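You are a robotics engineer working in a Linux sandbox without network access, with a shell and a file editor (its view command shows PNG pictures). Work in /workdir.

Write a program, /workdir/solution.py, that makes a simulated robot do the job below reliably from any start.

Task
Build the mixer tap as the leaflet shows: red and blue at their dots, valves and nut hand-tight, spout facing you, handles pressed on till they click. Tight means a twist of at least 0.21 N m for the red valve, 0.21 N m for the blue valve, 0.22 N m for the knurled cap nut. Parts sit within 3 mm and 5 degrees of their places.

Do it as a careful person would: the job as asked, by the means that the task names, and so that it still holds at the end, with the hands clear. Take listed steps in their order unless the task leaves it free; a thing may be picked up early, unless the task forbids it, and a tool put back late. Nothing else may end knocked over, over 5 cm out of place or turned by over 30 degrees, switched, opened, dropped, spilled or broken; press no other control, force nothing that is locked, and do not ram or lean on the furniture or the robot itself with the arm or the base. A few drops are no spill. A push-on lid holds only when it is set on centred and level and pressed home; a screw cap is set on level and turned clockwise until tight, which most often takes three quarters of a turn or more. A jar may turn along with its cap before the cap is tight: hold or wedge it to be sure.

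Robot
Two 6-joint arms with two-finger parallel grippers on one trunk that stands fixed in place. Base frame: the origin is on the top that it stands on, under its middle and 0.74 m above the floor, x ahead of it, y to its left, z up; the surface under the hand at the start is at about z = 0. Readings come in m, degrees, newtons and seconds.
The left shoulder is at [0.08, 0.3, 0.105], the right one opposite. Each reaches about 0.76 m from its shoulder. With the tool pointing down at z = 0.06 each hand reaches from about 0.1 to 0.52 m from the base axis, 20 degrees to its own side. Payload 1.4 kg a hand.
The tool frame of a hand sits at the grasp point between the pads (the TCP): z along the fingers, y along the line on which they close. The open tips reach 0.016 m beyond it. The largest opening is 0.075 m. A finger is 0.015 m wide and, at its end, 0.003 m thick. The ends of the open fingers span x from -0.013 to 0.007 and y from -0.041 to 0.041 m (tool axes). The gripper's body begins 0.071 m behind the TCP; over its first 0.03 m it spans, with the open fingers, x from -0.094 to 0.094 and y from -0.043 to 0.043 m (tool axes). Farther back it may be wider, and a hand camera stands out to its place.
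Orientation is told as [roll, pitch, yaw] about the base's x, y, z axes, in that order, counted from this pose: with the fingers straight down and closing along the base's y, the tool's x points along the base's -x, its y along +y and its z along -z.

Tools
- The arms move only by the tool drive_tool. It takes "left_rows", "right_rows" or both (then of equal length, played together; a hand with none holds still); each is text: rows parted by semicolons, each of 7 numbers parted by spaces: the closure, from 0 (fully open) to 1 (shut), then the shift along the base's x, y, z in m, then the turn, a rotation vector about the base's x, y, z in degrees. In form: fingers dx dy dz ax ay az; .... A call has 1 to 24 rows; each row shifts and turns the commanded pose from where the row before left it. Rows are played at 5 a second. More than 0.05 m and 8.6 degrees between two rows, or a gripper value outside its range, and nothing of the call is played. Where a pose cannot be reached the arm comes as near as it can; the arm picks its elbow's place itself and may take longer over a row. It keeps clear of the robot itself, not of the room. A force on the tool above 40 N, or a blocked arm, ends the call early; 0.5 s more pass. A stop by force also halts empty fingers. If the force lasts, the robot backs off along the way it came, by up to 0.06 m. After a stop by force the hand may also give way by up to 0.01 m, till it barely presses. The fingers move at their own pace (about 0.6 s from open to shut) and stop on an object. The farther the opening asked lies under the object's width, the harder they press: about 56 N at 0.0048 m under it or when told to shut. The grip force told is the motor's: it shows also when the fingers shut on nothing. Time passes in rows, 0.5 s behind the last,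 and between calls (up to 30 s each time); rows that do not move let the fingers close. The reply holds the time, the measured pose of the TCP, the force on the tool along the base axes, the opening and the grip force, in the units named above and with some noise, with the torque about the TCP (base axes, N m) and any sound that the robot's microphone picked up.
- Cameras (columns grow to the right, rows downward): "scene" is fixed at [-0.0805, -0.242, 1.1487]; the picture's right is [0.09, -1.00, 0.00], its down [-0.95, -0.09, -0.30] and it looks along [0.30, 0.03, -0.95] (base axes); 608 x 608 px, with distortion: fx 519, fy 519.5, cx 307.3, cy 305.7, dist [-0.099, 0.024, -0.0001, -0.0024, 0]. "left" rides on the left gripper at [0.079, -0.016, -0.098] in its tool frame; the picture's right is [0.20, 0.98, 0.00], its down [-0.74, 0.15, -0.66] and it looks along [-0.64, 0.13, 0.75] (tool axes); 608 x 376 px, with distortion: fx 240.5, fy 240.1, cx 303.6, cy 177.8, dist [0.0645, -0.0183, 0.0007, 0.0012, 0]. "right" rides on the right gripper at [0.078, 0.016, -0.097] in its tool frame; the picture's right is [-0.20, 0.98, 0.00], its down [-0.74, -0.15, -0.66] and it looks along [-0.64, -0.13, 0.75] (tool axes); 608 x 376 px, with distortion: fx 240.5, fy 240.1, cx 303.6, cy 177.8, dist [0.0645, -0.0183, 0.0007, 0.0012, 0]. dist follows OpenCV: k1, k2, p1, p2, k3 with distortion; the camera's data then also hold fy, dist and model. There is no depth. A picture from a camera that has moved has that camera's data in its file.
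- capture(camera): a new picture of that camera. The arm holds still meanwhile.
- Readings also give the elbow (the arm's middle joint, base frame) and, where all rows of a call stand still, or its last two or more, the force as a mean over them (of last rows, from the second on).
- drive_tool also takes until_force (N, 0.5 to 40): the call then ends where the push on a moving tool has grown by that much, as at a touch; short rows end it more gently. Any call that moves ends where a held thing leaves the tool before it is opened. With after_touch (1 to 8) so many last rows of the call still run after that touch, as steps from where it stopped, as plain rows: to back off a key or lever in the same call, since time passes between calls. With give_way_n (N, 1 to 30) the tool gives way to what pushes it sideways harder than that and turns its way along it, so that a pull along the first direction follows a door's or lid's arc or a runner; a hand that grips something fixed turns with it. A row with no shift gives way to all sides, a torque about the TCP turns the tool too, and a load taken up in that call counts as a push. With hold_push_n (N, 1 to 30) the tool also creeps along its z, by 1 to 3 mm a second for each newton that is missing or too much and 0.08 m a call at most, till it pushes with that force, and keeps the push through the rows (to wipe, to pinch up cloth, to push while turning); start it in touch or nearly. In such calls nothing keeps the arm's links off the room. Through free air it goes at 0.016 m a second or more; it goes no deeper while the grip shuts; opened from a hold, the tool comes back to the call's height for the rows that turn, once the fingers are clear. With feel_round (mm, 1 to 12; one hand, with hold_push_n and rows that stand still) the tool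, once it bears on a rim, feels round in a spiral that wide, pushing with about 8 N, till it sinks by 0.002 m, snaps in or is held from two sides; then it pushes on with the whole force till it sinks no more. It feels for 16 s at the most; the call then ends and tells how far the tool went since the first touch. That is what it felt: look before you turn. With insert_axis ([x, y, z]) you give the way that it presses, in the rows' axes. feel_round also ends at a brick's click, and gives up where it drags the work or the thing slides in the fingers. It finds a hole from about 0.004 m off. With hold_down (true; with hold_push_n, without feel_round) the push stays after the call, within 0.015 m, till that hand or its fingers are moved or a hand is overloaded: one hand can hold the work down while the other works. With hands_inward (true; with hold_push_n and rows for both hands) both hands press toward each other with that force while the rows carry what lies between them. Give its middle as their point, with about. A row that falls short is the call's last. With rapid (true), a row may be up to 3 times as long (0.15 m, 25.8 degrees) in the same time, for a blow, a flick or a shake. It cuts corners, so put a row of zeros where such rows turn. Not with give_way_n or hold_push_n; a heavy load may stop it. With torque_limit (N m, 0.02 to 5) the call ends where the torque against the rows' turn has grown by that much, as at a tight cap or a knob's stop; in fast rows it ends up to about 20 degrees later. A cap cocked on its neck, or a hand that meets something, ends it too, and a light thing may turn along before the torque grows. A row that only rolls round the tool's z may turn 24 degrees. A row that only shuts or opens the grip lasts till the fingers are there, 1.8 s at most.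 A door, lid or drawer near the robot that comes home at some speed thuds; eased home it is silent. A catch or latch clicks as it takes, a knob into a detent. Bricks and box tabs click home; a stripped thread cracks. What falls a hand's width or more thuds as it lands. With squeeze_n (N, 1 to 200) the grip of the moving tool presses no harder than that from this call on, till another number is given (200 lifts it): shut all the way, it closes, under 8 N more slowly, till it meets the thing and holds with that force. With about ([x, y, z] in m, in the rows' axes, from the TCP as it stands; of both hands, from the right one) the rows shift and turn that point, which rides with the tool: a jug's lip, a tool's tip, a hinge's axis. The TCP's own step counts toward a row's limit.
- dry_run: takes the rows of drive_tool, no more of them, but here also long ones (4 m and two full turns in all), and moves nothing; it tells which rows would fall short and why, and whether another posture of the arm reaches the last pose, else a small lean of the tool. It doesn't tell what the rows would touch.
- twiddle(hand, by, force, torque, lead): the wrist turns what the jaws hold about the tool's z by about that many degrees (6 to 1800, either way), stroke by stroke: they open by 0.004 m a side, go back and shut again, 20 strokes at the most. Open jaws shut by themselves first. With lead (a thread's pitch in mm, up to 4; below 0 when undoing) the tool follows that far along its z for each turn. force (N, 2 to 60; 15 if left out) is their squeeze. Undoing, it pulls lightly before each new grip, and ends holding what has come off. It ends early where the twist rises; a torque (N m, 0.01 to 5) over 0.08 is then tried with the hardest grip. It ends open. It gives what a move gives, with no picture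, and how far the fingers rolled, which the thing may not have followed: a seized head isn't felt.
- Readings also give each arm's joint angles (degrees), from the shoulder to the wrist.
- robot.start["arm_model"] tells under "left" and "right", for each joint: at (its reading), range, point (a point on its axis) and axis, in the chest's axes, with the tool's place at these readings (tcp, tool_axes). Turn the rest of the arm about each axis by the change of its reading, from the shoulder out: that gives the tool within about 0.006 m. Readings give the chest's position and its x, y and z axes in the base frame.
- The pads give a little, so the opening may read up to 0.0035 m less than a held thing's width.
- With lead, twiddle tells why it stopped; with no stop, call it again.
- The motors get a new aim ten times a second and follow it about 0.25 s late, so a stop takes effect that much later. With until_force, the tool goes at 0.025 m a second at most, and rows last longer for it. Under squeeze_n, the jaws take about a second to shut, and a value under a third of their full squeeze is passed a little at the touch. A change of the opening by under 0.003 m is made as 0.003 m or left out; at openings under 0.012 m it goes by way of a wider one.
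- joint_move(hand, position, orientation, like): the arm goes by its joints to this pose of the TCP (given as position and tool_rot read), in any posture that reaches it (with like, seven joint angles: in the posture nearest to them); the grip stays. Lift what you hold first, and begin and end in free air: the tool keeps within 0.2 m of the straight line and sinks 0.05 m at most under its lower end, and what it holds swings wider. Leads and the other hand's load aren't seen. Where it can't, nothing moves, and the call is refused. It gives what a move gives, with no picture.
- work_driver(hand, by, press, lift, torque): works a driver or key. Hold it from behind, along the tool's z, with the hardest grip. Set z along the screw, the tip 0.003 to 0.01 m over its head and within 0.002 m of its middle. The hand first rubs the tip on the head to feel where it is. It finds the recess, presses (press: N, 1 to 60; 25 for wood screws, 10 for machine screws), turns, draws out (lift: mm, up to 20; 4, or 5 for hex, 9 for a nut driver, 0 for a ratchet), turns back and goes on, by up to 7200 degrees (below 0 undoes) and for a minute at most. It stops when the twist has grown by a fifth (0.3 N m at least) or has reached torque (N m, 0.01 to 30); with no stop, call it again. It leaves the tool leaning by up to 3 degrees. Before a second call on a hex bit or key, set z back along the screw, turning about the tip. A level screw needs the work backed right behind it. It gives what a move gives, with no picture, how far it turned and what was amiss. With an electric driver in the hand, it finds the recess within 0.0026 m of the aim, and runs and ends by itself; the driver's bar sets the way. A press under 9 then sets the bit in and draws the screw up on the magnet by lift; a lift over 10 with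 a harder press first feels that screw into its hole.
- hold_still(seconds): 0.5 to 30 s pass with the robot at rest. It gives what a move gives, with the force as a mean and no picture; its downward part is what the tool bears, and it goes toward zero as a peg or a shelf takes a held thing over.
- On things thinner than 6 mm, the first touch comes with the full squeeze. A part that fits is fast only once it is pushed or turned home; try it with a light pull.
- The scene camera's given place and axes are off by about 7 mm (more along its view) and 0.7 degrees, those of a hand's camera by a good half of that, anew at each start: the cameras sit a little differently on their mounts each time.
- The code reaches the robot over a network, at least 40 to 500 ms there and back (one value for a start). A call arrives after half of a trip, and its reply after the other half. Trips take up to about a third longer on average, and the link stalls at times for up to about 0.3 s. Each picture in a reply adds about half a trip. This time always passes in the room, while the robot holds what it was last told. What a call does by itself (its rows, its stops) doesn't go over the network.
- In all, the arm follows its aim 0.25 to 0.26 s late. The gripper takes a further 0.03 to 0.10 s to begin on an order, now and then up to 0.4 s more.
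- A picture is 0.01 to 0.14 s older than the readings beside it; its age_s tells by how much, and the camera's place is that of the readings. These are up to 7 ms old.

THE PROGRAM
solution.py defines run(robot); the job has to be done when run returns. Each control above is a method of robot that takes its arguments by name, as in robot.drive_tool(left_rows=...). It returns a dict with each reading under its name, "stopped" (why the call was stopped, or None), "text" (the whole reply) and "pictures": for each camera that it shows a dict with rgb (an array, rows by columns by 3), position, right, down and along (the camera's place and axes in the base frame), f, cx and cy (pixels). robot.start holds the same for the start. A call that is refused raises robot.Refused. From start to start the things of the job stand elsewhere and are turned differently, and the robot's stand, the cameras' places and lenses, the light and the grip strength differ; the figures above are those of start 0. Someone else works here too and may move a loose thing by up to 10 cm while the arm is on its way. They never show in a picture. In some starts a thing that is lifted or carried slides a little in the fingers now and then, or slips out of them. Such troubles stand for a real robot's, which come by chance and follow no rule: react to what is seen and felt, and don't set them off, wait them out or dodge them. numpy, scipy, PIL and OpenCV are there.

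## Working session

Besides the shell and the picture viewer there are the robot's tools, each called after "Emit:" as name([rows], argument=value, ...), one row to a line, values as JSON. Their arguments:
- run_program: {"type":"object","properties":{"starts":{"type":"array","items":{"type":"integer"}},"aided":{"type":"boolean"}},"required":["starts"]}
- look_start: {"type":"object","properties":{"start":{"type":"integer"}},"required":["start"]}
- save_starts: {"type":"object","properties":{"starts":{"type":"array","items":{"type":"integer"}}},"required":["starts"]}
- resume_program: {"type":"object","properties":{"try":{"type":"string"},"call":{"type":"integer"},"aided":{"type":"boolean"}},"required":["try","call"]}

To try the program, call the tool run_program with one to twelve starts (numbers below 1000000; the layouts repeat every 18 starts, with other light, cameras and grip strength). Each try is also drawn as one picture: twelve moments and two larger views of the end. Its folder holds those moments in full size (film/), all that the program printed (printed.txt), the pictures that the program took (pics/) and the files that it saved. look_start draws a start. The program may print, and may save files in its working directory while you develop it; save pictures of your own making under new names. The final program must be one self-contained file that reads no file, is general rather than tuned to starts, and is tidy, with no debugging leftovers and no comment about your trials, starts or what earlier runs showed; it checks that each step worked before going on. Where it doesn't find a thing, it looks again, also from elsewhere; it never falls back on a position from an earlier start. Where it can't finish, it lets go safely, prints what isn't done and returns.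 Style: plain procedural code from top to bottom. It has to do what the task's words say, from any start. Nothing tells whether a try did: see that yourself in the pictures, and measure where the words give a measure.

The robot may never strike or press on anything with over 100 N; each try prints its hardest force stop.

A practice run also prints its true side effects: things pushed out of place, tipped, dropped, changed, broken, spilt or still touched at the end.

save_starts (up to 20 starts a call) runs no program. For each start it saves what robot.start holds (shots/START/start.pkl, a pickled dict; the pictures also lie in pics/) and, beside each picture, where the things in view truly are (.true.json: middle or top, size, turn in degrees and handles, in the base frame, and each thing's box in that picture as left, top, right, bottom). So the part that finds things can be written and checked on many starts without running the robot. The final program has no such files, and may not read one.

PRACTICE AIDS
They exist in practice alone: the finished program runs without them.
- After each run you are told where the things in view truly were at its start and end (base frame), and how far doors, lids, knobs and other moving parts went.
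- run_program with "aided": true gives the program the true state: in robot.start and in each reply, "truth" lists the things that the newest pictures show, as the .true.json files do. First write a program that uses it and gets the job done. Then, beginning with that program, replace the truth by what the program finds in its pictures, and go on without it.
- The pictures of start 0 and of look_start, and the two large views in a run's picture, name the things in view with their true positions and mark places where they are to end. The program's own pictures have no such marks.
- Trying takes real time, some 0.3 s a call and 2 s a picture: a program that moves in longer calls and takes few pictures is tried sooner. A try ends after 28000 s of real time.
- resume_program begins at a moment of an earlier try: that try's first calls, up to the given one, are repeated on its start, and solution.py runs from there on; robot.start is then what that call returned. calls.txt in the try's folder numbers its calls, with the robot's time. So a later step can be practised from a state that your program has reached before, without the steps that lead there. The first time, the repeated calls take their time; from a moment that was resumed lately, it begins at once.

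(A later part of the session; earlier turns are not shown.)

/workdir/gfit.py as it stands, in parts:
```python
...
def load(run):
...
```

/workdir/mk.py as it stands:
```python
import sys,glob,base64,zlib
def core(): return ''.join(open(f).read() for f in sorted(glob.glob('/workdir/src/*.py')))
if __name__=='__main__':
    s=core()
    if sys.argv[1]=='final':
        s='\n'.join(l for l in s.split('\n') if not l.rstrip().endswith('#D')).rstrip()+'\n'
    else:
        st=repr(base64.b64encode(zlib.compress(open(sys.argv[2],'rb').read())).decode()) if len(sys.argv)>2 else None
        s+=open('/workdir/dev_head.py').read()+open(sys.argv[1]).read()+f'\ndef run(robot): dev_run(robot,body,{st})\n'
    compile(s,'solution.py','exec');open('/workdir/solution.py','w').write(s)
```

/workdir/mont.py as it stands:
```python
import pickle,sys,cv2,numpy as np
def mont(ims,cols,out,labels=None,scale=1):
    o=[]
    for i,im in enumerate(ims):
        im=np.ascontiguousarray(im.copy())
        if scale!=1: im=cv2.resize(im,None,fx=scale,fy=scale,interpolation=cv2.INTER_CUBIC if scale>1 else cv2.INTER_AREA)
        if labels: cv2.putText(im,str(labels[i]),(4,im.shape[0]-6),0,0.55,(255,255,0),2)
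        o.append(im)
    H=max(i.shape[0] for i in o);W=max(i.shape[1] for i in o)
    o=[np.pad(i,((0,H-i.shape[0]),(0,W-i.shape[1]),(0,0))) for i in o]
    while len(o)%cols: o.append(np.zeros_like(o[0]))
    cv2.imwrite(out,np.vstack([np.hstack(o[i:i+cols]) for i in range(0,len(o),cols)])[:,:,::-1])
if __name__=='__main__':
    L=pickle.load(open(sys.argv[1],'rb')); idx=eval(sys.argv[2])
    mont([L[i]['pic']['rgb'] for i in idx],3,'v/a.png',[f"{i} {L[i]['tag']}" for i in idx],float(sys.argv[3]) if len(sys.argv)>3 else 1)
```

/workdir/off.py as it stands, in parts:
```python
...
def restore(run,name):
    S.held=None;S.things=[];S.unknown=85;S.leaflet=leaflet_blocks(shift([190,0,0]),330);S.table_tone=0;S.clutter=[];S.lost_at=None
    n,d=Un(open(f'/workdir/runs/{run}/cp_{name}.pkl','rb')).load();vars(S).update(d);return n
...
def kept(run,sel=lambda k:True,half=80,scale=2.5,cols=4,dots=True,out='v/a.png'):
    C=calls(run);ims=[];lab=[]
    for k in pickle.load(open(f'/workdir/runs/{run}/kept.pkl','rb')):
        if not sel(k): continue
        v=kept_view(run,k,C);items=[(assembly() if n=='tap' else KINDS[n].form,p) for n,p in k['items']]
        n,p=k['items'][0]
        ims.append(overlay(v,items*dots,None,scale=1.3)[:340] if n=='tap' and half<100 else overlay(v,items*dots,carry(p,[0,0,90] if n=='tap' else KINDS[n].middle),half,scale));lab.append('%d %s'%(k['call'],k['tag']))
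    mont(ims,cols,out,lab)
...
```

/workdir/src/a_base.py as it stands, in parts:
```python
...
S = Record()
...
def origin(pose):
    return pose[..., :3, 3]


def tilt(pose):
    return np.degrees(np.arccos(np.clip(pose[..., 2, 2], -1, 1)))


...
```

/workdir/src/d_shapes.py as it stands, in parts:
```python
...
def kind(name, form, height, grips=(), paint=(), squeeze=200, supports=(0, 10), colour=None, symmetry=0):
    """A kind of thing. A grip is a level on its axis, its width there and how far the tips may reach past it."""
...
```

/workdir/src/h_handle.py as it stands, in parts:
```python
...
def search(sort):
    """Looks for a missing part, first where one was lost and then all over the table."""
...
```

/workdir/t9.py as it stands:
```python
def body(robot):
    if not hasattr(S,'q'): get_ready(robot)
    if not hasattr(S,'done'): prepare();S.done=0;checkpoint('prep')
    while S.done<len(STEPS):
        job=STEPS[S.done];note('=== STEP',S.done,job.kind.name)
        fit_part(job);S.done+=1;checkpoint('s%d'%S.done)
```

```bash
cd /workdir; python - <<'E'
exec(open('off.py').read())
print(restore('019_start7','det'), len(S.things), [ (i.kind.name, origin(i.pose).round(), round(tilt(i.pose))) for i in S.things])
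E
tail -3 runs/019_start7/calls.txt; python mk.py t9.py runs/019_start7/cp_det.pkl; ls runs
```

```text
54 16 [('tray', array([-28., 212.,   0.]), 0), ('rest', array([ 88., -68.,   0.]), 0), ('red valve', array([-98., 297.,  13.]), 89), ('blue valve', array([-42., 240.,  24.]), 91), ('large ring', array([ 72., 175.,  13.]), 2), ('large ring', array([ 74., 237.,  16.]), 2), ('small ring', array([  5., 178.,  16.]), 4), ('small ring', array([  9., 243.,  16.]), 5), ('washer', array([-131.,  186.,   19.]), 1), ('washer', array([-127.,  250.,   19.]), 1), ('spout', array([  86., -133.,    7.]), 2), ('red handle', array([  65., -225.,    1.]), 0), ('blue handle', array([ -95., -296.,    0.]), 1), ('shroud', array([-147., -101.,   -3.]), 0), ('shroud', array([ 178., -282.,   -2.]), 0), ('nut', array([-107., -218.,   -1.]), 0)]
52 87.5 s drive_tool
53 89.4 s drive_tool
54 89.6 s capture
002_start1
003_start16
004_start18
004_start19
005_start4
006_start4
008_start0
008_start1
008_start9
009_start1
010_start2
010_start3
010_start4
010_start5
010_start6
010_start7
010_start8
010_start9
011_start4
012_start4
013_start4
014_start4
015_start4
016_start4
017_start4
018_start4
019_start10
019_start11
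019_start12
019_start13
019_start14
019_start15
019_start16
019_start17
019_start5
019_start7
019_start8
LAY
```

Emit:
resume_program(try="019_start7", call=54, aided=true)

```text
start 7: the program ran to its end; ended at 987 s after 711 calls; force stops 0; side effects: mx nut is still touched; picture: runs/020_start7/film.png
truly, at the start (base frame, m): black sealing washer middle [0.222, 0.101, 0.021], turned -94.0 degrees; valve shroud middle [0.523, -0.432, 0.023], turned 132.0 degrees; small white ring middle [0.356, 0.091, 0.02], turned -94.0 degrees; large white ring middle [0.421, 0.086, 0.02], turned -94.0 degrees; black sealing washer middle [0.217, 0.037, 0.021], turned -94.0 degrees; valve shroud middle [0.201, -0.251, 0.023], turned 112.0 degrees; small white ring middle [0.352, 0.027, 0.02], turned -94.0 degrees; large white ring middle [0.416, 0.022, 0.02], turned -94.0 degrees; swivel spout middle [0.435, -0.228, 0.045], turned 176.0 degrees; red valve middle [0.28, 0.146, 0.016], turned 179.0 degrees; red-capped handle middle [0.413, -0.376, 0.014], turned 52.0 degrees; blue valve middle [0.292, 0.062, 0.025], turned -27.0 degrees; blue-capped handle middle [0.253, -0.445, 0.014], turned -106.0 degrees; clear juice cup middle [0.368, 0.285, 0.026], turned -90.0 degrees; crank middle [0.478, 0.329, 0.039], turned -90.0 degrees; grey spout rest middle [0.436, -0.218, 0.023], turned -94.0 degrees
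truly, at the end (base frame, m): valve shroud middle [0.349, -0.075, 0.086], turned 172.0 degrees; small white ring middle [0.348, -0.226, 0.112], turned -145.0 degrees; large white ring middle [0.349, -0.15, 0.065], turned -127.0 degrees; valve shroud middle [0.349, -0.226, 0.086], turned 135.0 degrees; small white ring middle [0.348, -0.074, 0.112], turned -117.0 degrees; large white ring middle [0.348, -0.15, 0.117], turned -162.0 degrees; swivel spout middle [0.293, -0.153, 0.102], turned -86.0 degrees; red valve middle [0.348, -0.074, 0.101], turned -170.0 degrees; red-capped handle middle [0.413, -0.376, 0.014], turned 52.0 degrees; blue valve middle [0.348, -0.226, 0.101], turned -131.0 degrees; blue-capped handle middle [0.253, -0.445, 0.014], turned -106.0 degrees; knurled cap nut middle [0.341, -0.153, 0.145], turned 142.0 degrees; grey spout rest middle [0.434, -0.219, 0.023], turned -95.0 degrees; juicer stand middle [0.348, 0.475, 0.058], turned -90.0 degrees; clear juice cup middle [0.368, 0.285, 0.026], turned -90.0 degrees; brown auger middle [0.253, 0.29, 0.048], turned -90.0 degrees
Traceback (most recent call last):
  File "solution.py", line 1745, in dev_run
    try: body(spy)
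         ~~~~^^^^^
  File "solution.py", line 1774, in body
    fit_part(job);S.done+=1;checkpoint('s%d'%S.done)
    ~~~~~~~~^^^^^
  File "solution.py", line 1687, in fit_part
    insert(job)
    ~~~~~~^^^^^
  File "solution.py", line 1524, in insert
    raise Failed("the %s did not go into its place" % job.kind.name)
<run_path>.Failed: the nut did not go into its place

calls 765 real 1060 cpu 31
```

```bash
cd /workdir; d=$(ls -d runs/0* | tail -1); echo $d; wc -l $d/log.txt; head -c 9000 $d/log.txt
```

```text
runs/020_start7
831 runs/020_start7/log.txt
[54] prepare red valve inf
[54] take red valve lean 105 cost 14.05 (50, 7.5, 4) 5.5 [59.12 43.61 66.78 54.04 96.78 64.74]
[58] inspect red valve 0.57 0.79 1.0 [ 0.53 -0.7  -0.08] [-0.01 -0.82  0.4   0.02  0.02  0.37]
[59]   settle [ 0.45 -1.13 -3.98]
[60]   settle [ 0.39 -0.15 -1.1 ]
[61] inspect red valve 0.55 0.78 1.0 [ 0.08 -0.07  0.6 ] [-0.   -0.21  0.24  0.08  0.06  0.71]
[63]   settle [0.28 0.14 4.38]
[64]   settle [1.61 2.94 3.83]
[65]   settle [-0.27 -0.33 -2.96]
[66] gripped 6.8 54.5 [-0.61  0.82  8.35]
[68] hold red valve 0.38 0.69 [-0.    5.41  0.02 -1.07  0.11 -0.66] 6.8
[71] hold red valve 0.42 0.75 [ 0.    4.39 -0.28 -1.39  0.02  0.43] 6.8
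[72]   settle [-0.78  0.14  2.39]
[73]   lower 3.0 3.44 [1.0, 0.5, 0.2]
[74]   lower 6.0 6.34 [0.0, -0.3, -1.0]
[75]   lower 9.0 7.3 [0.4, 0.8, 4.0]
[76]   lower 12.0 7.37 [0.0, 1.0, 5.6]
[77]   lower 15.0 8.08 [-0.4, -0.7, 7.6]
[79] prepare blue valve 5.83
[79] prepare large ring 6.19
[79] prepare large ring 3.46
[79] prepare small ring 2.17
[79] prepare small ring 2.55
[79] prepare washer 1.66
[79] prepare washer 1.83
[79] prepare spout 2.18
[79] prepare red handle 1.72
[79] prepare blue handle 3.15
[79] prepare shroud 1.77
[79] prepare shroud 1.9
[79] prepare nut 3.53
[79] checkpoint prep
[79] === STEP 0 washer
[79] take washer lean 10 cost 1.74 (2.5, 34, 3.5) 5.5 [62.69 24.57 94.35 53.32 89.95 17.27]
[82] inspect washer 0.86 0.92 0.79 [-0.59 -0.29  0.71] [ 0.05  0.27 -0.1  -0.08  0.2   0.7 ]
[83]   settle [0.18 1.97 1.56]
[84] inspect washer 0.89 0.94 0.79 [-0.04 -0.14  0.22] [-0.1   0.04  0.   -0.04 -0.14  0.22]
[86]   settle [-0.69  0.78  0.38]
[87] gripped 33.7 3.5 [ 1.55 -1.03 11.85]
[89] hold washer 0.97 1.0 [ 0.19 -1.17 -0.01  0.61  0.06  1.58] 33.7
[91] hold washer 0.8 0.99 [ 0.38 -1.08 -0.03  0.4   0.05  1.79] 33.7
[91] tap 0.93 245 [-0.09  0.16 -0.15  0.2  -0.52  0.52]
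[91]    HELD est-true [-0.54 -0.1   0.73] along ray -0.9 tilt 0.2 true 1
[92]   settle [2.44 1.5  2.49]
[93]   settle [ 0.33  0.67 -1.14]
[94] hold washer 0.74 0.92 [ 0.33 -0.91 -0.03  0.49  0.02  1.72] 33.7
[94] tap 0.91 235 [-0.21  0.14 -0.11  0.02 -0.18  0.37]
[94]    HELD est-true [0.06 0.02 1.06] along ray -0.7 tilt 0.3 true 1
[95]   settle [-0.91 -0.09 -2.15]
[96]   settle [-0.69 -0.18 -2.03]
[97]   settle [0.51 0.25 0.6 ]
[97] peck 0 0 [0.51 0.25 3.6 ]
[98]   lower 3.0 2.72 [0.8, 0.8, 1.5]
[99]   lower 6.0 4.5 [2.5, 2.2, 0.2]
[100]   lower 9.0 6.98 [-1.3, -0.2, 1.5]
[101]   lower 11.02 7.16 [0.7, 0.5, 2.5]
[102]   lower 12.87 7.21 [1.5, 1.1, 3.2]
[102] pecked [ 0.45  0.1  -3.6 ] inside -2.1
[103] hold washer 0.88 0.92 [ 0.06 -0.56 -0.05  0.65  0.07  1.55] 33.7
[103] tap 0.9 216 [-0.16  0.05  0.06 -0.31 -0.26  0.11]
[103]    HELD est-true [0.42 0.06 0.48] along ray -0.0 tilt 0.6 true 0
[103] inserted [ 0.47  0.07 81.94] 0.6
[106] tap 0.92 222 [-0.04  0.08 -0.15  0.43 -1.1   0.33]
[106] fitted washer 0.9 0.92 0.94 [0.03 0.05 0.94] tilt 0.09 yaw -10.32
[106]    TRUE [ 0. 76. 84.] est-true [0.03 0.04 0.84] tilt 0 yaw -104.0
[106] checkpoint s1
[106] === STEP 1 washer
[106] take washer lean 15 cost 1.83 (2.5, 34, 3.5) 5.5 [66.06 33.31 80.98 53.39 90.81 20.55]
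[109] inspect washer 0.88 0.91 0.79 [-0.33 -0.58  0.96] [ 0.16 -0.37 -0.   -0.84 -0.08  0.96]
[110]   settle [0.49 0.67 2.26]
[111] inspect washer 0.87 0.93 0.78 [-0.18 -0.12  0.23] [-0.01 -0.18  0.04 -0.18 -0.12  0.23]
[113]   settle [ 0.97  0.31 -0.31]
[114] gripped 33.3 5.0 [ 2.51  0.55 10.99]
[116] hold washer 0.97 1.0 [ 0.05 -0.88 -0.    1.15  0.15  1.58] 33.3
[118] hold washer 0.86 0.94 [ 0.02 -0.91 -0.13  0.98  0.16  1.71] 33.3
[118] tap 0.83 403 [ 0.   -0.07 -0.19 -0.44 -0.02  0.59]
[118]    HELD est-true [-0.4  -0.26  1.21] along ray -1.1 tilt 0.7 true 1
[119]   settle [ 0.87 -0.18 -0.89]
[120] hold washer 0.84 0.98 [ 0.03 -1.01 -0.23  0.92  0.16  1.75] 33.3
[120] tap 0.83 367 [ 0.01 -0.05 -0.1  -0.66  0.89  0.34]
[120]    HELD est-true [-0.82 -0.1   1.57] along ray -1.6 tilt 0.2 true 0
[121]   settle [ 0.12  0.17 -1.24]
[121] peck 0 0 [0.11 0.17 1.76]
[122]   lower 3.0 1.88 [-0.5, -0.3, -0.9]
[123]   lower 6.0 4.35 [0.8, 0.4, 1.0]
[124]   lower 8.81 5.35 [1.3, 0.3, 2.9]
[125]   lower 10.62 5.45 [1.8, -0.9, 4.4]
[125] pecked [-0.01  0.76 -3.69] inside -2.1
[126] hold washer 0.82 0.77 [-0.36 -0.93 -0.16  1.04  0.1   1.74] 33.3
[126] tap 0.81 334 [-0.   -0.13 -0.09 -0.9   1.41  0.39]
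[126]    HELD est-true [-0.9   0.16  0.77] along ray -1.2 tilt 0.4 true 0
[126] inserted [ 0.01  0.16 81.52] 0.44
[129] tap 0.81 373 [ 0.07 -0.06 -0.03 -1.09  1.75  0.62]
[129] fitted washer 0.88 0.9 0.87 [ 0.41  0.15 -0.26] tilt 0.86 yaw -40.16
[129]    TRUE [  0. -76.  84.] est-true [ 0.37  0.16 -0.36] tilt 0 yaw -133.0
[129] checkpoint s2
[129] === STEP 2 red valve
[129] take red valve lean 55 cost 5.85 (26, 30, 5) 5.5 [ 72.82   7.28 135.66  50.87 120.42 -63.92]
[133] inspect red valve 0.53 0.87 1.0 [-0.33 -0.01  1.03] [-0.3  -0.43 -0.07  0.19 -0.48  0.75]
[134]   settle [ 0.7  -1.06  0.52]
[135] inspect red valve 0.59 0.91 1.0 [ 0.62 -0.76  0.32] [0.16 0.24 0.26 0.54 0.63 0.47]
[137]   settle [-0.72  0.48  0.31]
[138] gripped 29.6 54.7 [ 1.02 -0.02 10.75]
[140] hold red valve 0.66 0.89 [-0.   -4.09  0.25  1.01 -0.    0.59] 29.6
[143] hold red valve 0.63 0.87 [-0.18 -3.    0.06 -0.24  0.09  0.98] 29.6
[143] tap 0.75 314 [-0.   -0.19 -0.31  0.51 -1.13  0.26]
[143]    HELD est-true [-0.55 -0.29  0.23] along ray -0.6 tilt 2.4 true 5
[144]   settle [-0.71  0.86 -0.37]
[145] hold red valve 0.6 0.84 [-0.05 -0.6  -0.01 -0.43  0.06  0.63] 29.6
[145] tap 0.76 305 [-0.22 -0.14 -0.21  0.16 -1.18  0.5 ]
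[145]    HELD est-true [-0.86 -0.48  0.02] along ray -1.0 tilt 2.4 true 3
[146]   settle [ 0.92 -1.18  0.92]
[147]   settle [ 1.51 -1.23  0.66]
[148]   settle [-0.09  0.74  0.7 ]
[149]   settle [-0.26  0.88  0.67]
[149] peck 0 0 [-0.26  0.87  3.68]
[150]   lower 3.0 2.4 [0.1, -0.5, -1.0]
[151]   lower 6.0 4.99 [0.3, -0.8, 1.4]
[152]   lower 9.0 7.33 [-0.2, 0.1, -0.3]
[153]   lower 12.0 10.05 [0.1, 0.3, -0.1]
[154]   lower 14.93 12.43 [-0.4, 0.2, 0.6]
[154] pecked [-0.16  1.09 -8.76] inside -6.0
[155]   lower 3.0 1.88 [-1.7, -1.8, 3.8]
[156]   lower 6.0 1.88 [-4.2, -2.9, 5.6]
[157]   lower 9.0 2.3 [-6.7, -3.2, 9.2]
[158] hold red valve 0.47 0.68 [-0.46 -5.08 -0.09 -0.4   0.14  1.36] 29.6
[158] tap 0.7 292 [-0.11 -0.29 -0.04 -0.29 -1.26  0.02]
[158]    HELD est-true [-0.46 -0.36  1.06] along ray -0.5 tilt 5.2 true 0
[158] inserted [ 2.51  1.08 75.22] 5.18
[161] tap 0.74 290 [-0.23 -0.51  0.03 -0.54 -0.65  0.19]
[161] fitted red valve 0.66 0.87 0.85 [0.51 0.18 4.31] tilt 0.59 yaw 19.88
[161]    TRUE [  0.  76. 105.] est-true [0.83 0.19 0.5 ] tilt 0 yaw -155.0
[161] strokes 180.0 5.0 [ 40.64  21.54  82.08  77.61  82.63 -81.77]
[164] tap 0.8 145 [ 0.61  0.21 -0.39  0.63  0.64 -1.41]
[164] fitted red valve 0.64 0.89 0.95 [-0.03 -0.16  5.96] tilt 0.66 yaw 19.88
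[164]    TRUE [  0.  76. 105.] est-true [-0.04 -0.52  2.16] tilt 0 yaw -155.0
[165]   settle [0.96 2.85 4.  ]
[166]   settle [-0.88  1.21 -1.57]
[167]   settle [ 0.54 -0.13 -1.66]
[171] stroke 178.98 False 29.2 [0.35, -0.27, 0.09] [ -0.69   0.48 105.74]
[174] tap 0.62 179 [ 0.3   0.31 -0.47  0.46 -1.09 -0.13]
[174] fitted red valve 0.55 0.67 0.82 [-0.02  0.36  3.81] tilt 0.25 yaw 19.88
[174]    TRUE [  0.  76. 105.] est-true [-0.15  0.37  0.01] tilt 0 yaw 25.0
[175]   settle [0.03 2.32 0.17]
[176]   settle [-1.24 -0.88  0.28]
[177]   settle [0.04 0.31 0.26]
[181] stroke 179.64 False 28.9 [-0.04, 0.02, 0.03] [ -0.2    0.54 107.49]
[184] tap 0.74 186 [ 0.36  0.48 -0.25  0.05  0.04  0.39]
[184] fitted red valve 0.61 0.76 0.91 [-0.74  0.69  1.68] tilt 1.2 yaw 19.88
[184]    TRUE [  0.  76. 104.] est-true [-1.12  1.22 -1.13] tilt 0 yaw -155.0
[185]   settle [-1.02 -0.8  -0.4 ]
[186]   settle [-0.11 -1.43  0.87]
[187]   settle [-1.43  0.21  1.62]
[191] stroke 179.56 False 28.9 [-0.21, 0.21, 0.06] [  0.03  -0.04 109.39]
[194] tap 0.72 174 [ 0.16  0.45 -0.43 -0.05  0.16 -0.32]
[194] fitted red valve 0.6 0.76 0.92 [-1.05  0.48  1.55] tilt 1.27 yaw 19.88
[194]    TRUE [  0.  76. 103.] est-true [-1.19  1.15 -0.26] tilt 0 yaw 25.0
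[195]   settle [-1.09  0.42 -0.54]
[196]   settle [-1.73  0.76  0.47]
[197]   settle [-0.31 -0.48  1.26]
[201] stroke 179.78 False 28.9 [0.24, -0.34, -0.05] [  0.75  -0.94 108.66]
[204] tap 0.77 176 [ 0.4   0.33 -0.53 -0.03  0.07 -0.45]
[204] fitted red valve 0.63 0.71 0.92 [-0.85  0.43  1.09] tilt 1.0 yaw 19.87
[204]    TRUE [  0.  76. 102.] est-true [-1.02  0.95  0.28] tilt 0 yaw -155.0
[205]   settle [-1.27  0.19 -0.08]
[206]   settle [-1.27 -0.39  0.49]
[207]   settle [-0.96 -0.01  0.36]
[211] stroke 179.49 False 28.9 [-0.11, 0.27, 0.09] [  1.32  -1.34 108.32]
[214] tap 0.72 163 [ 0.37  0.02 -0.31 -0.07  0.35 -0.56]
[214] fitted red valve 0.64 0.76 0.92 [-0.96  0.75  0.53] tilt 0.25 yaw 19.87
[214]    TRUE [  0.  76. 102.] est-true [-0.84  0.81 -0.27] tilt 0 yaw 25.0
[215]   settle [-1.13  1.03  0.22]
[216]   settle [ 0.29 -0.   -0.27]
[220] stroke 179.06 False 28.9 [-0.2, 0.2, 0.1] [  1.19  -1.7  10
```

```bash
cd /workdir; cat > lg.py <<'E'
import sys,re
run=sys.argv[1];pat=sys.argv[2] if len(sys.argv)>2 else '.';a=int(sys.argv[3]) if len(sys.argv)>3 else 0;b=int(sys.argv[4]) if len(sys.argv)>4 else 10**9
n=0
for l in open(f'/workdir/runs/{run}/log.txt'):
    m=re.match(r'\[(\d+)\]',l)
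    if m:n=int(m.group(1))
    if a<=n<=b and re.search(pat,l): print(re.sub(r'\[ ','[',re.sub(r' +',' ',l.rstrip())).replace(' ]',']'))
E
python lg.py 020_start7 'STEP|take|gripped|peck|inserted|fitted|TRUE|twists|stroke|HELD' 220 2000 | grep -v 'TRUE.*yaw -155\|TRUE.*yaw 25' | cut -c1-150 | awk 'NR<=400' | grep -v '^\[2[4-9].\] \(fitted\| TRUE\)' | head -150
```

```text
[220] stroke 179.06 False 28.9 [-0.2, 0.2, 0.1] [1.19 -1.7 107.44]
[223] fitted red valve 0.58 0.69 0.93 [-1.02 0.5 0.4] tilt 0.42 yaw 19.87
[229] twists [0.25]
[230] twists [0.25, 0.38]
[231] twists [0.25, 0.38, 0.67]
[231] stroke 15.0 True 29.2 [-0.15, 0.12, 0.67] [-0.16 -1.16 108.52]
[234] fitted red valve 0.68 0.86 0.96 [-0.77 -0.78 4.34] tilt 0.62 yaw 19.88
[234] TRUE [0. 76. 101.] est-true [-1.1 -0.75 4.54] tilt 0 yaw -170.0
[234] === STEP 3 blue valve
[234] take blue valve lean -40 cost 5.83 (26, 30, 5) 5.5 [53.13 10.26 129.91 -9.71 79.7 -1.86]
[244] gripped 28.9 54.8 [0.98 -0.38 9.23]
[249] HELD est-true [0.46 -2.02 2.] along ray -2.2 tilt 2.4 true 3
[251] HELD est-true [0.14 -0.23 -1.29] along ray 1.2 tilt 0.3 true 1
[254] peck 0 0 [0.27 -0.47 3.57]
[259] pecked [-0.11 0.1 -8.13] inside -6.0
[264] HELD est-true [0.04 0.06 -2.13] along ray 2.1 tilt 1.3 true 0
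[264] inserted [0.04 0.51 73.96] 1.35
[267] TRUE [0. -76. 105.] est-true [-0.28 -1.11 3.6] tilt 0 yaw -115.0
[267] strokes 180.0 0.0 [20.89 7.8 100.49 73.6 87.93 -77.73]
[271] TRUE [0. -76. 105.] est-true [-0.58 -0.71 1.61] tilt 0 yaw -115.0
[278] stroke 179.63 False 29.2 [-0.1, 0.66, 0.05] [0.05 -1.57 106.31]
[281] TRUE [0. -76. 105.] est-true [-0.06 0.77 -0.25] tilt 0 yaw 65.0
[287] stroke 178.82 False 29.2 [0.15, 0.01, 0.05] [0.39 -1.74 108.29]
[290] TRUE [0. -76. 104.] est-true [-0.13 -0.46 1.36] tilt 0 yaw -115.0
[297] stroke 178.21 False 29.2 [0.27, -0.69, 0.05] [-0.59 -0.83 107.7]
[300] fitted blue valve 0.59 0.7 0.94 [0.17 0.73 1.54] tilt 1.0 yaw 80.05
[300] TRUE [0. -76. 103.] est-true [-0.07 1.22 -0.27] tilt 0 yaw 66.0
[306] stroke 179.78 False 29.2 [0.05, 0.47, 0.07] [0.04 -0.59 107.61]
[309] fitted blue valve 0.59 0.73 0.94 [-0.09 -0.17 2.54] tilt 0.71 yaw 80.05
[309] TRUE [0. -76. 102.] est-true [-0.13 0.21 1.74] tilt 0 yaw -114.0
[316] stroke 179.5 False 29.2 [0.21, -0.42, 0.05] [0.14 0.7 107.76]
[319] fitted blue valve 0.59 0.69 0.94 [0. 0.56 -0.03] tilt 0.88 yaw 80.05
[319] TRUE [0. -76. 102.] est-true [-0.01 1.04 -0.84] tilt 0 yaw 66.0
[325] stroke 178.11 False 29.2 [0.15, -0.89, 0.06] [0.29 -1.55 107.7]
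[328] fitted blue valve 0.58 0.68 0.94 [0.05 0.65 -0.86] tilt 0.63 yaw 80.05
[328] TRUE [0. -76. 101.] est-true [-0.08 0.97 -0.66] tilt 0 yaw -112.0
[335] twists [0.18]
[336] twists [0.18, 0.16]
[337] twists [0.18, 0.16, 0.41]
[338] twists [0.18, 0.16, 0.41, 0.73]
[338] stroke 19.02 True 29.6 [-0.07, -0.86, 0.73] [-0.39 -0.08 108.45]
[341] fitted blue valve 0.7 0.85 0.98 [-0.77 -0.95 1.74] tilt 0.25 yaw 80.05
[341] TRUE [0. -76. 101.] est-true [-0.9 -0.93 1.94] tilt 0 yaw -131.0
[341] === STEP 4 shroud
[341] take shroud lean 25 cost 1.9 (30, 45, 9) 5.5 [-17.84 38.36 74.89 44.55 81.16 -11.75]
[349] gripped 41.8 55.1 [0.43 0.01 6.23]
[353] HELD est-true [4.07 1.78 0.01] along ray 3.9 tilt 6.9 true 3
[356] HELD est-true [2.46 1.97 -0.21] along ray 2.7 tilt 0.7 true 4
[359] peck 0 0 [0.17 0. 2.89]
[363] pecked [0.17 0.23 -1.41] inside -6
[366] HELD est-true [0.41 -0.01 -0.28] along ray 0.4 tilt 7.3 true 4
[367] peck 0 0 [0.02 -0.31 2.9]
[372] pecked [0.34 0.21 -8.97] inside -6
[378] HELD est-true [0.53 1.18 -0.89] along ray 1.4 tilt 0.2 true 4
[378] inserted [-0.43 -0.51 64.73] 0.21
[381] fitted shroud 0.44 0.71 0.93 [1.15 -0.16 -0.81] tilt 0.43 yaw 39.41
[381] TRUE [0. 75. 86.] est-true [1.03 0.97 -1.61] tilt 0 yaw 172.0
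[381] === STEP 5 shroud
[381] take shroud lean 20 cost 1.77 (30, 45, 9) 5.5 [19.38 -34.64 149.49 49.43 98.05 32.54]
[390] gripped 42.8 54.5 [0.18 -0.51 5.76]
[394] HELD est-true [0.81 0.38 -1.33] along ray 1.4 tilt 0.3 true 1
[398] HELD est-true [1. -0.36 -1.4] along ray 1.6 tilt 0.8 true 1
[399] peck 0 0 [-0.21 -0.09 4.54]
[403] pecked [0.56 0.02 -7.96] inside -6
[410] HELD est-true [3.79 0.37 0.3] along ray 2.9 tilt 7.3 true 1
[410] inserted [5.24 0.76 66.17] 7.26
[413] fitted shroud 0.56 0.67 0.94 [1.3 0.01 -0.17] tilt 1.08 yaw 20.15
[413] TRUE [1. -76. 86.] est-true [0.73 0. -0.98] tilt 0 yaw 135.0
[413] === STEP 6 small ring
[413] take small ring lean 20 cost 2.2 (2, 22, 3) 5.5 [46.4 33.62 81.78 49.49 86.36 1.1]
[423] gripped 20.4 55.0 [1.28 -0.33 11.02]
[427] HELD est-true [1.11 0.69 1.01] along ray 0.8 tilt 1.3 true 11
[430] HELD est-true [1.12 1.01 0.68] along ray 1.1 tilt 0.4 true 12
[432] peck 0 0 [-0.27 -0.1 4.48]
[435] pecked [0.69 -0.09 0.75] inside -6
[437] HELD est-true [1.13 1.37 0.86] along ray 1.1 tilt 0.5 true 12
[439] peck 0 0 [-0.36 0.09 2.59]
[444] pecked [-0.47 1.33 -8.69] inside -6
[450] HELD est-true [0.91 1.29 -7.68] along ray 4.6 tilt 5.5 true 12
[450] inserted [-3.03 -0.42 111.33] 5.52
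[453] fitted small ring 0.46 0.81 0.84 [-1.01 0.45 1.34] tilt 1.76 yaw -19.77
[453] TRUE [0. 76. 112.] est-true [-1.07 0.46 -0.46] tilt 0 yaw -117.0
[453] === STEP 7 small ring
[453] take small ring lean 25 cost 2.55 (2, 22, 3) 5.5 [51.23 42.08 68.09 50.6 85.3 -3.67]
[464] gripped 19.4 55.2 [4.06 -0.07 13.91]
[468] HELD est-true [1.69 0.71 3.91] along ray 0.2 tilt 5.8 true 10
[470] HELD est-true [1.91 0.17 0.75] along ray 1.6 tilt 5.2 true 16
[474] peck 0 0 [0.5 -0.44 3.29]
[477] pecked [0.85 0.28 0.51] inside -6
[479] HELD est-true [1.77 0.61 -0.26] along ray 1.8 tilt 0.2 true 10
[481] peck 0 0 [0.06 0.47 2.3]
[484] pecked [1.89 1.41 0.7] inside -6
[486] HELD est-true [2.81 0.51 -0.39] along ray 2.8 tilt 0.7 true 10
[490] peck 1 0 [0.61 -0.34 2.89]
[494] pecked [-0.45 0.26 -9.55] inside -6
[498] HELD est-true [1.17 -0.05 -7.] along ray 4.2 tilt 7.6 true 10
[498] inserted [-2.84 -0.24 108.92] 7.58
[501] fitted small ring 0.6 0.85 0.84 [-0.77 -0.23 1.05] tilt 1.83 yaw -49.65
[501] TRUE [0. -76. 112.] est-true [-0.83 -0.2 -0.75] tilt 0 yaw -145.0
[501] === STEP 8 large ring
[501] take large ring lean 30 cost 2.84 (2, 37.5, 3) 5.5 [45.87 43.72 67.21 42.01 90.55 10.01]
[511] gripped 36.0 55.1 [2.19 0.02 11.07]
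[515] HELD est-true [0.21 0.62 1.37] along ray 0.1 tilt 1.3 true 17
[518] HELD est-true [1.41 0.47 1.67] along ray 1.2 tilt 0.5 true 16
[519] peck 0 0 [-0.2 0.29 2.84]
[523] pecked [0.48 -0.05 -3.82] inside -6.0
[526] HELD est-true [0.54 0.56 5.63] along ray -0.2 tilt 6.2 true 15
[528] peck 0 0 [-0.5 0.14 2.26]
[531] pecked [-0.32 -0.3 0.92] inside -6.0
[535] HELD est-true [-0.99 -0.07 -0.89] along ray -0.9 tilt 7.3 true 20
[539] peck 1 0 [-1.03 -0.95 -0.12]
[541] pecked [-1.41 0.16 -0.61] inside -6.0
[545] HELD est-true [0.03 0.09 -2.41] along ray -0.1 tilt 18.6 true 29
[549] peck -1 0 [-0.85 0.13 2.75]
[553] pecked [0. -0.23 -8.26] inside -6.0
[560] HELD est-true [1.27 0.5 -5.49] along ray 2.7 tilt 16.3 true 12
[560] inserted [-1.91 0.28 69.33] 16.28
[563] fitted large ring 0.52 0.82 0.51 [1.26 0.25 -0.97] tilt 0.86 yaw -30.06
[563] TRUE [0. 0. 65.] est-true [1.23 0.25 -1.77] tilt 0 yaw -125.0
[563] === STEP 9 spout
[563] take spout lean 20 cost 2.18 (34, 36, 12) 5.5 [4.45 21.71 96.71 55.55 108.83 74.57]
[572] gripped 35.0 54.1 [0.89 0.37 2.78]
[576] HELD est-true [0.61 7.35 -4.8] along ray 7.2 tilt 0.6 true 2
[580] HELD est-true [0.62 7.28 -5.33] along ray 7.6 tilt 0.4 true 3
[581] peck 0 0 [-0.52 -0.13 3.94]
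[586] pecked [2.07 0.55 -8.25] inside -6.0
[597] HELD est-true [0.18 6.78 -5.33] along ray 7.2 tilt 2.1 true 2
[597] inserted [1.88 1.81 64.04] 2.14
[600] fitted spout 0.58 0.72 0.55 [2.05 0.88 -2.82] tilt 1.45 yaw -173.97
[600] TRUE [-55. -6. 102.] est-true [1.94 1.16 -3.49] tilt 2 yaw -84.0
[600] === STEP 10 large ring
[600] take large ring lean 25 cost 6.19 (2, 37.5, 3) 5.5 [38. 42.89 67.59 56.08 69.65 -44.92]
[610] gripped 35.4 55.4 [-0.31 0.85 10.05]
[614] HELD est-true [5.25 2.2 -4.02] along ray 6.9 tilt 1.0 true 3
[617] HELD est-true [6.18 1.75 -4.68] along ray 7.9 tilt 0.3 true 4
[621] peck 0 0 [0.62 -0.02 4.93]
[623] pecked [1.12 -0.12 4.42] inside 0.2
[626] HELD est-true [5.51 2.11 -4.54] along ray 7.4 tilt 0.4 true 4
[630] peck 0 0 [0.96 0.29 4.42]
[632] pecked [1.57 -0.1 4.03] inside 0.2
[635] HELD est-true [5.18 2.26 -4.56] along ray 7.2 tilt 0.5 true 4
[638] peck 1 0 [1.62 0.03 4.37]
[640] pecked [2.15 0.26 4.] inside 0.2
[644] HELD est-true [4.92 1.35 -4.54] along ray 6.8 tilt 0.5 true 4
[648] peck -1 0 [-2.52 0.01 1.38]
[650] pecked [-2.3 -0.38 1.11] inside 0.2
[654] HELD est-true [4.85 1.64 -3.53] along ray 6.2 tilt 3.7 true 5
[658] peck 2 0 [2.55 1.21 2.69]
[662] pecked [3.36 1.53 -1.04] inside 0.2
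[663] HELD est-true [5.31 1.34 -5.53] along ray 7.7 tilt 4.8 true 7
```

View /workdir/runs/020_start7/film.png

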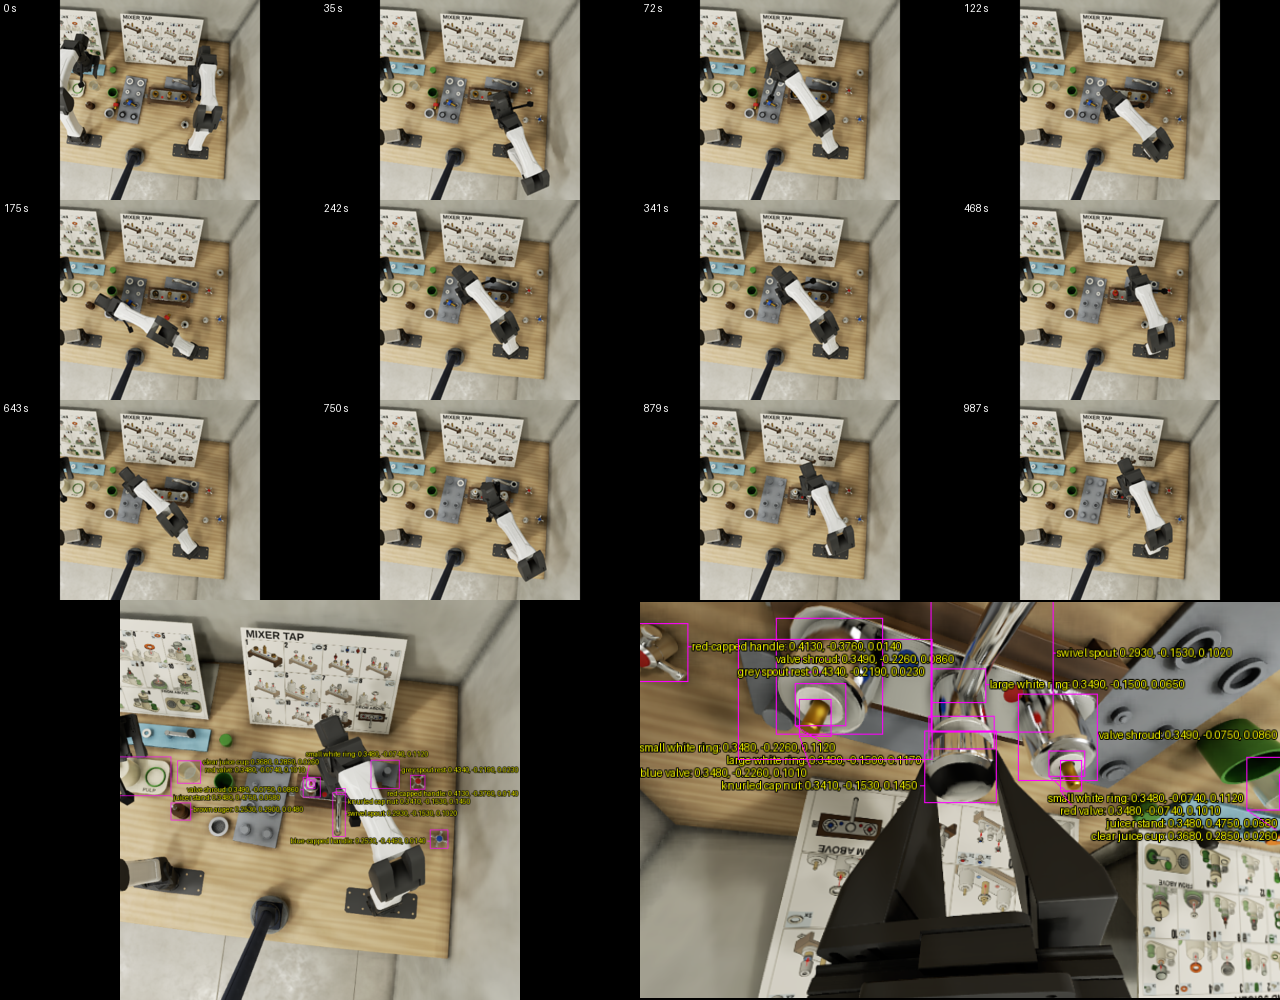

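```bash
cd /workdir; python lg.py 020_start7 'STEP|take|gripped|hold|peck|inserted|fitted|TRUE|HELD|tap' 660 2000 | head -40; python - <<'E'
exec(open('off.py').read())
K=pickle.load(open('runs/020_start7/kept.pkl','rb'))
print([(k['call'],k['held'][:7]) for k in K if k['tag']=='hold'])
kept('020_start7',lambda k:k['tag']=='hold' and k['call'] in (89,94,140,251,351,356,425,430,466,470,513,518,574,580,612,617,681,688),half=60,scale=2.2,cols=6)
E
```

```text
[662] pecked [3.36 1.53 -1.04] inside 0.2
[663] hold large ring 0.52 0.79 [-1.2 -6.46 -0.23 -0.92 -0.11 -2.16] 35.0
[663] tap 0.61 709 [-0.24 0.09 -0.22 0.98 -0.6 0.17]
[663] HELD est-true [5.31 1.34 -5.53] along ray 7.7 tilt 4.8 true 7
[663] inserted [1.37 1.08 116.48] 4.79
[666] tap 0.65 680 [0.02 0.23 0.03 0.81 -0.77 0.42]
[666] fitted large ring 0.73 0.81 0.76 [0.91 0.8 -2.8] tilt 2.74 yaw -70.68
[666] TRUE [0. 0. 117.] est-true [0.82 0.83 -2.1] tilt 2 yaw -162.0
[666] === STEP 11 nut
[666] take nut lean 15 cost 3.53 (10, 36, 5.5) 5.5 [-21.34 -15.64 142.47 40.1 88.68 3.21]
[674] gripped 33.0 54.6 [-0.12 -0.37 9.49]
[676] hold nut 0.61 0.84 [-0.25 0.7 -0.01 -0.08 -0.21 -0.24] 33.0
[678] hold nut 0.61 0.95 [0.03 0.53 -0. -0.04 -0.08 -0.2] 33.0
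[678] tap 0.66 703 [0. -0.01 0.02 0.47 -0.01 0.57]
[678] HELD est-true [1.07 0.98 -0.78] along ray 1.6 tilt 0.8 true 0
[681] hold nut 0.65 0.91 [0.14 0.91 -0.09 0.01 -0.1 -0.33] 33.0
[681] tap 0.61 673 [0.03 0.05 0.21 -0.29 0.91 0.67]
[681] HELD est-true [1.27 0.72 -1.75] along ray 2.2 tilt 0.5 true 1
[683] peck 0 0 [-0.07 -0.55 2.05]
[687] pecked [0.24 0.39 -2.84] inside -5.5
[689] hold nut 0.68 0.9 [0.36 0.51 -0.11 -0.13 -0.09 -0.25] 33.0
[689] tap 0.6 657 [-0.18 -0.21 0.07 0.27 1.05 0.6]
[689] HELD est-true [1.15 0.49 -0.71] along ray 1.4 tilt 0.7 true 0
[691] peck 0 0 [0.19 0.34 2.8]
[695] pecked [0.1 0.28 -3.03] inside -5.5
[697] hold nut 0.69 0.92 [1.13 -0.86 0.01 -0.04 0. -0.44] 33.0
[697] tap 0.63 660 [0.04 0.14 0.23 -0. 0.65 -0.48]
[697] HELD est-true [0.62 1.06 -2.86] along ray 2.5 tilt 0.9 true 0
[701] peck 1 0 [-0.22 0.23 1.04]
[704] pecked [-0.42 0.7 -1.42] inside -5.5
[706] hold nut 0.65 0.92 [0.9 -2.22 -0. -0.23 0.01 -0.39] 33.0
[706] tap 0.62 661 [0.04 0.18 0.15 0.49 0.38 0.75]
[706] HELD est-true [0.96 1.18 -0.76] along ray 1.5 tilt 0.9 true 0
[707] peck -1 0 [-0.71 -0.35 4.68]
[712] pecked [-0.13 0.78 -3.56] inside -5.5
[714] hold nut 0.62 0.96 [0.64 -2.98 -0.05 -0.29 -0.03 -0.3] 33.0
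[714] tap 0.63 660 [-0.09 0.09 0.03 0.55 0.12 0.65]
[714] HELD est-true [1.18 0.79 -0.61] along ray 1.5 tilt 0.9 true 0
[717] peck 2 0 [2.16 0.99 2.11]
[720] pecked [2.7 0.9 0.35] inside -5.5
[(68, 'red val'), (71, 'red val'), (89, 'washer'), (91, 'washer'), (94, 'washer'), (103, 'washer'), (116, 'washer'), (118, 'washer'), (120, 'washer'), (126, 'washer'), (140, 'red val'), (143, 'red val'), (145, 'red val'), (158, 'red val'), (246, 'blue va'), (249, 'blue va'), (251, 'blue va'), (264, 'blue va'), (351, 'shroud'), (353, 'shroud'), (356, 'shroud'), (366, 'shroud'), (378, 'shroud'), (392, 'shroud'), (394, 'shroud'), (398, 'shroud'), (410, 'shroud'), (425, 'small r'), (427, 'small r'), (430, 'small r'), (437, 'small r'), (450, 'small r'), (466, 'small r'), (468, 'small r'), (470, 'small r'), (479, 'small r'), (486, 'small r'), (498, 'small r'), (513, 'large r'), (515, 'large r'), (518, 'large r'), (526, 'large r'), (535, 'large r'), (545, 'large r'), (560, 'large r'), (574, 'spout'), (576, 'spout'), (580, 'spout'), (597, 'spout'), (612, 'large r'), (614, 'large r'), (617, 'large r'), (626, 'large r'), (635, 'large r'), (644, 'large r'), (654, 'large r'), (663, 'large r'), (676, 'nut'), (678, 'nut'), (681, 'nut'), (689, 'nut'), (697, 'nut'), (706, 'nut'), (714, 'nut'), (722, 'nut'), (731, 'nut'), (741, 'nut'), (750, 'nut'), (759, 'nut')]
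```

View /workdir/v/a.png

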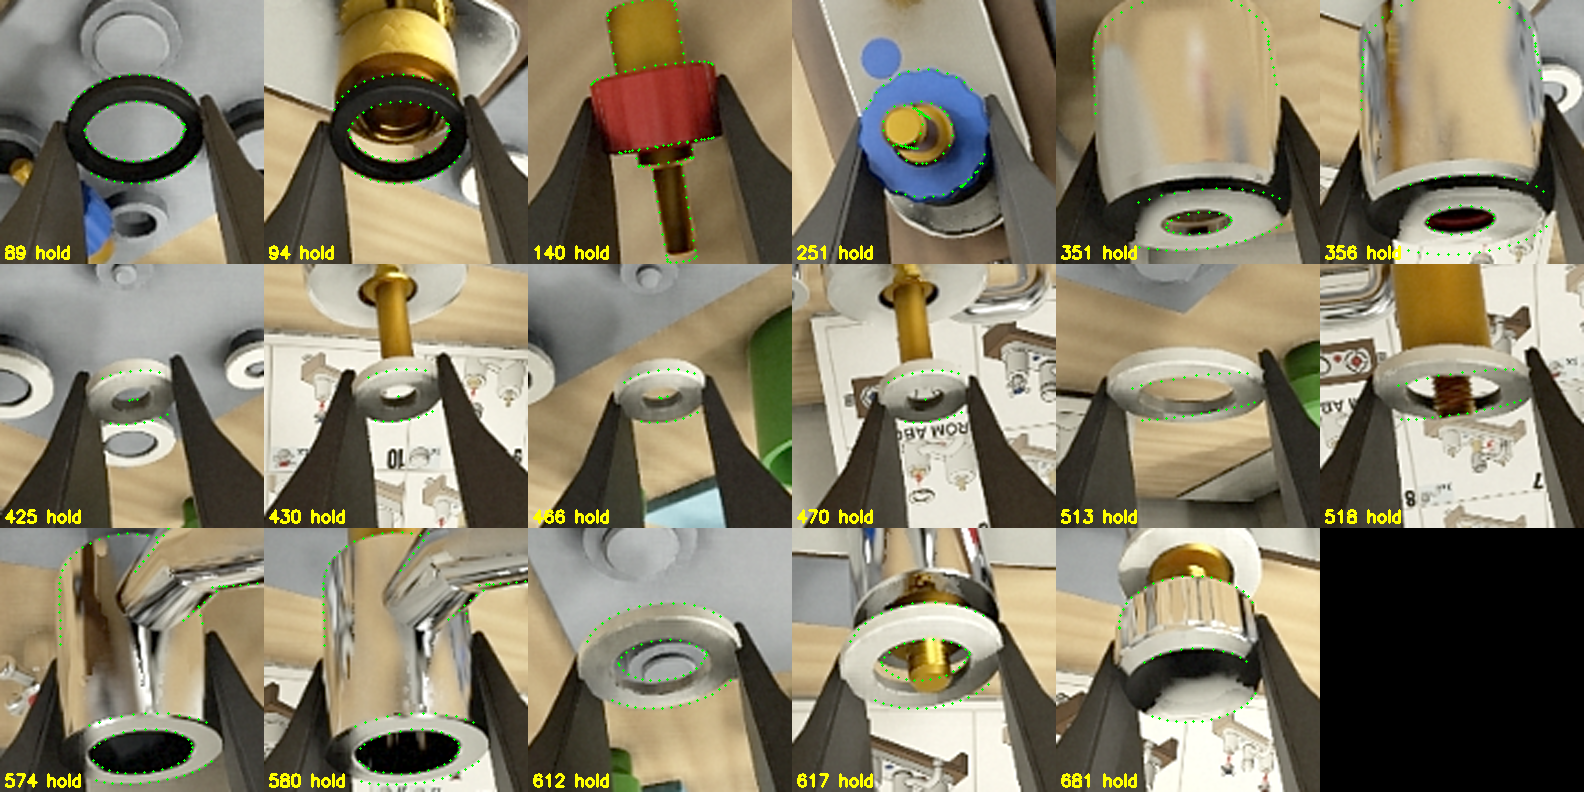

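```bash
cd /workdir; python - <<'E'
exec(open('off.py').read())
kept('020_start7',lambda k:k['tag']=='hold' and k['call'] in (425,466,513,612,351,392,574,676),half=52,scale=4,cols=4,dots=False)
E
```

```text
(no output)
```

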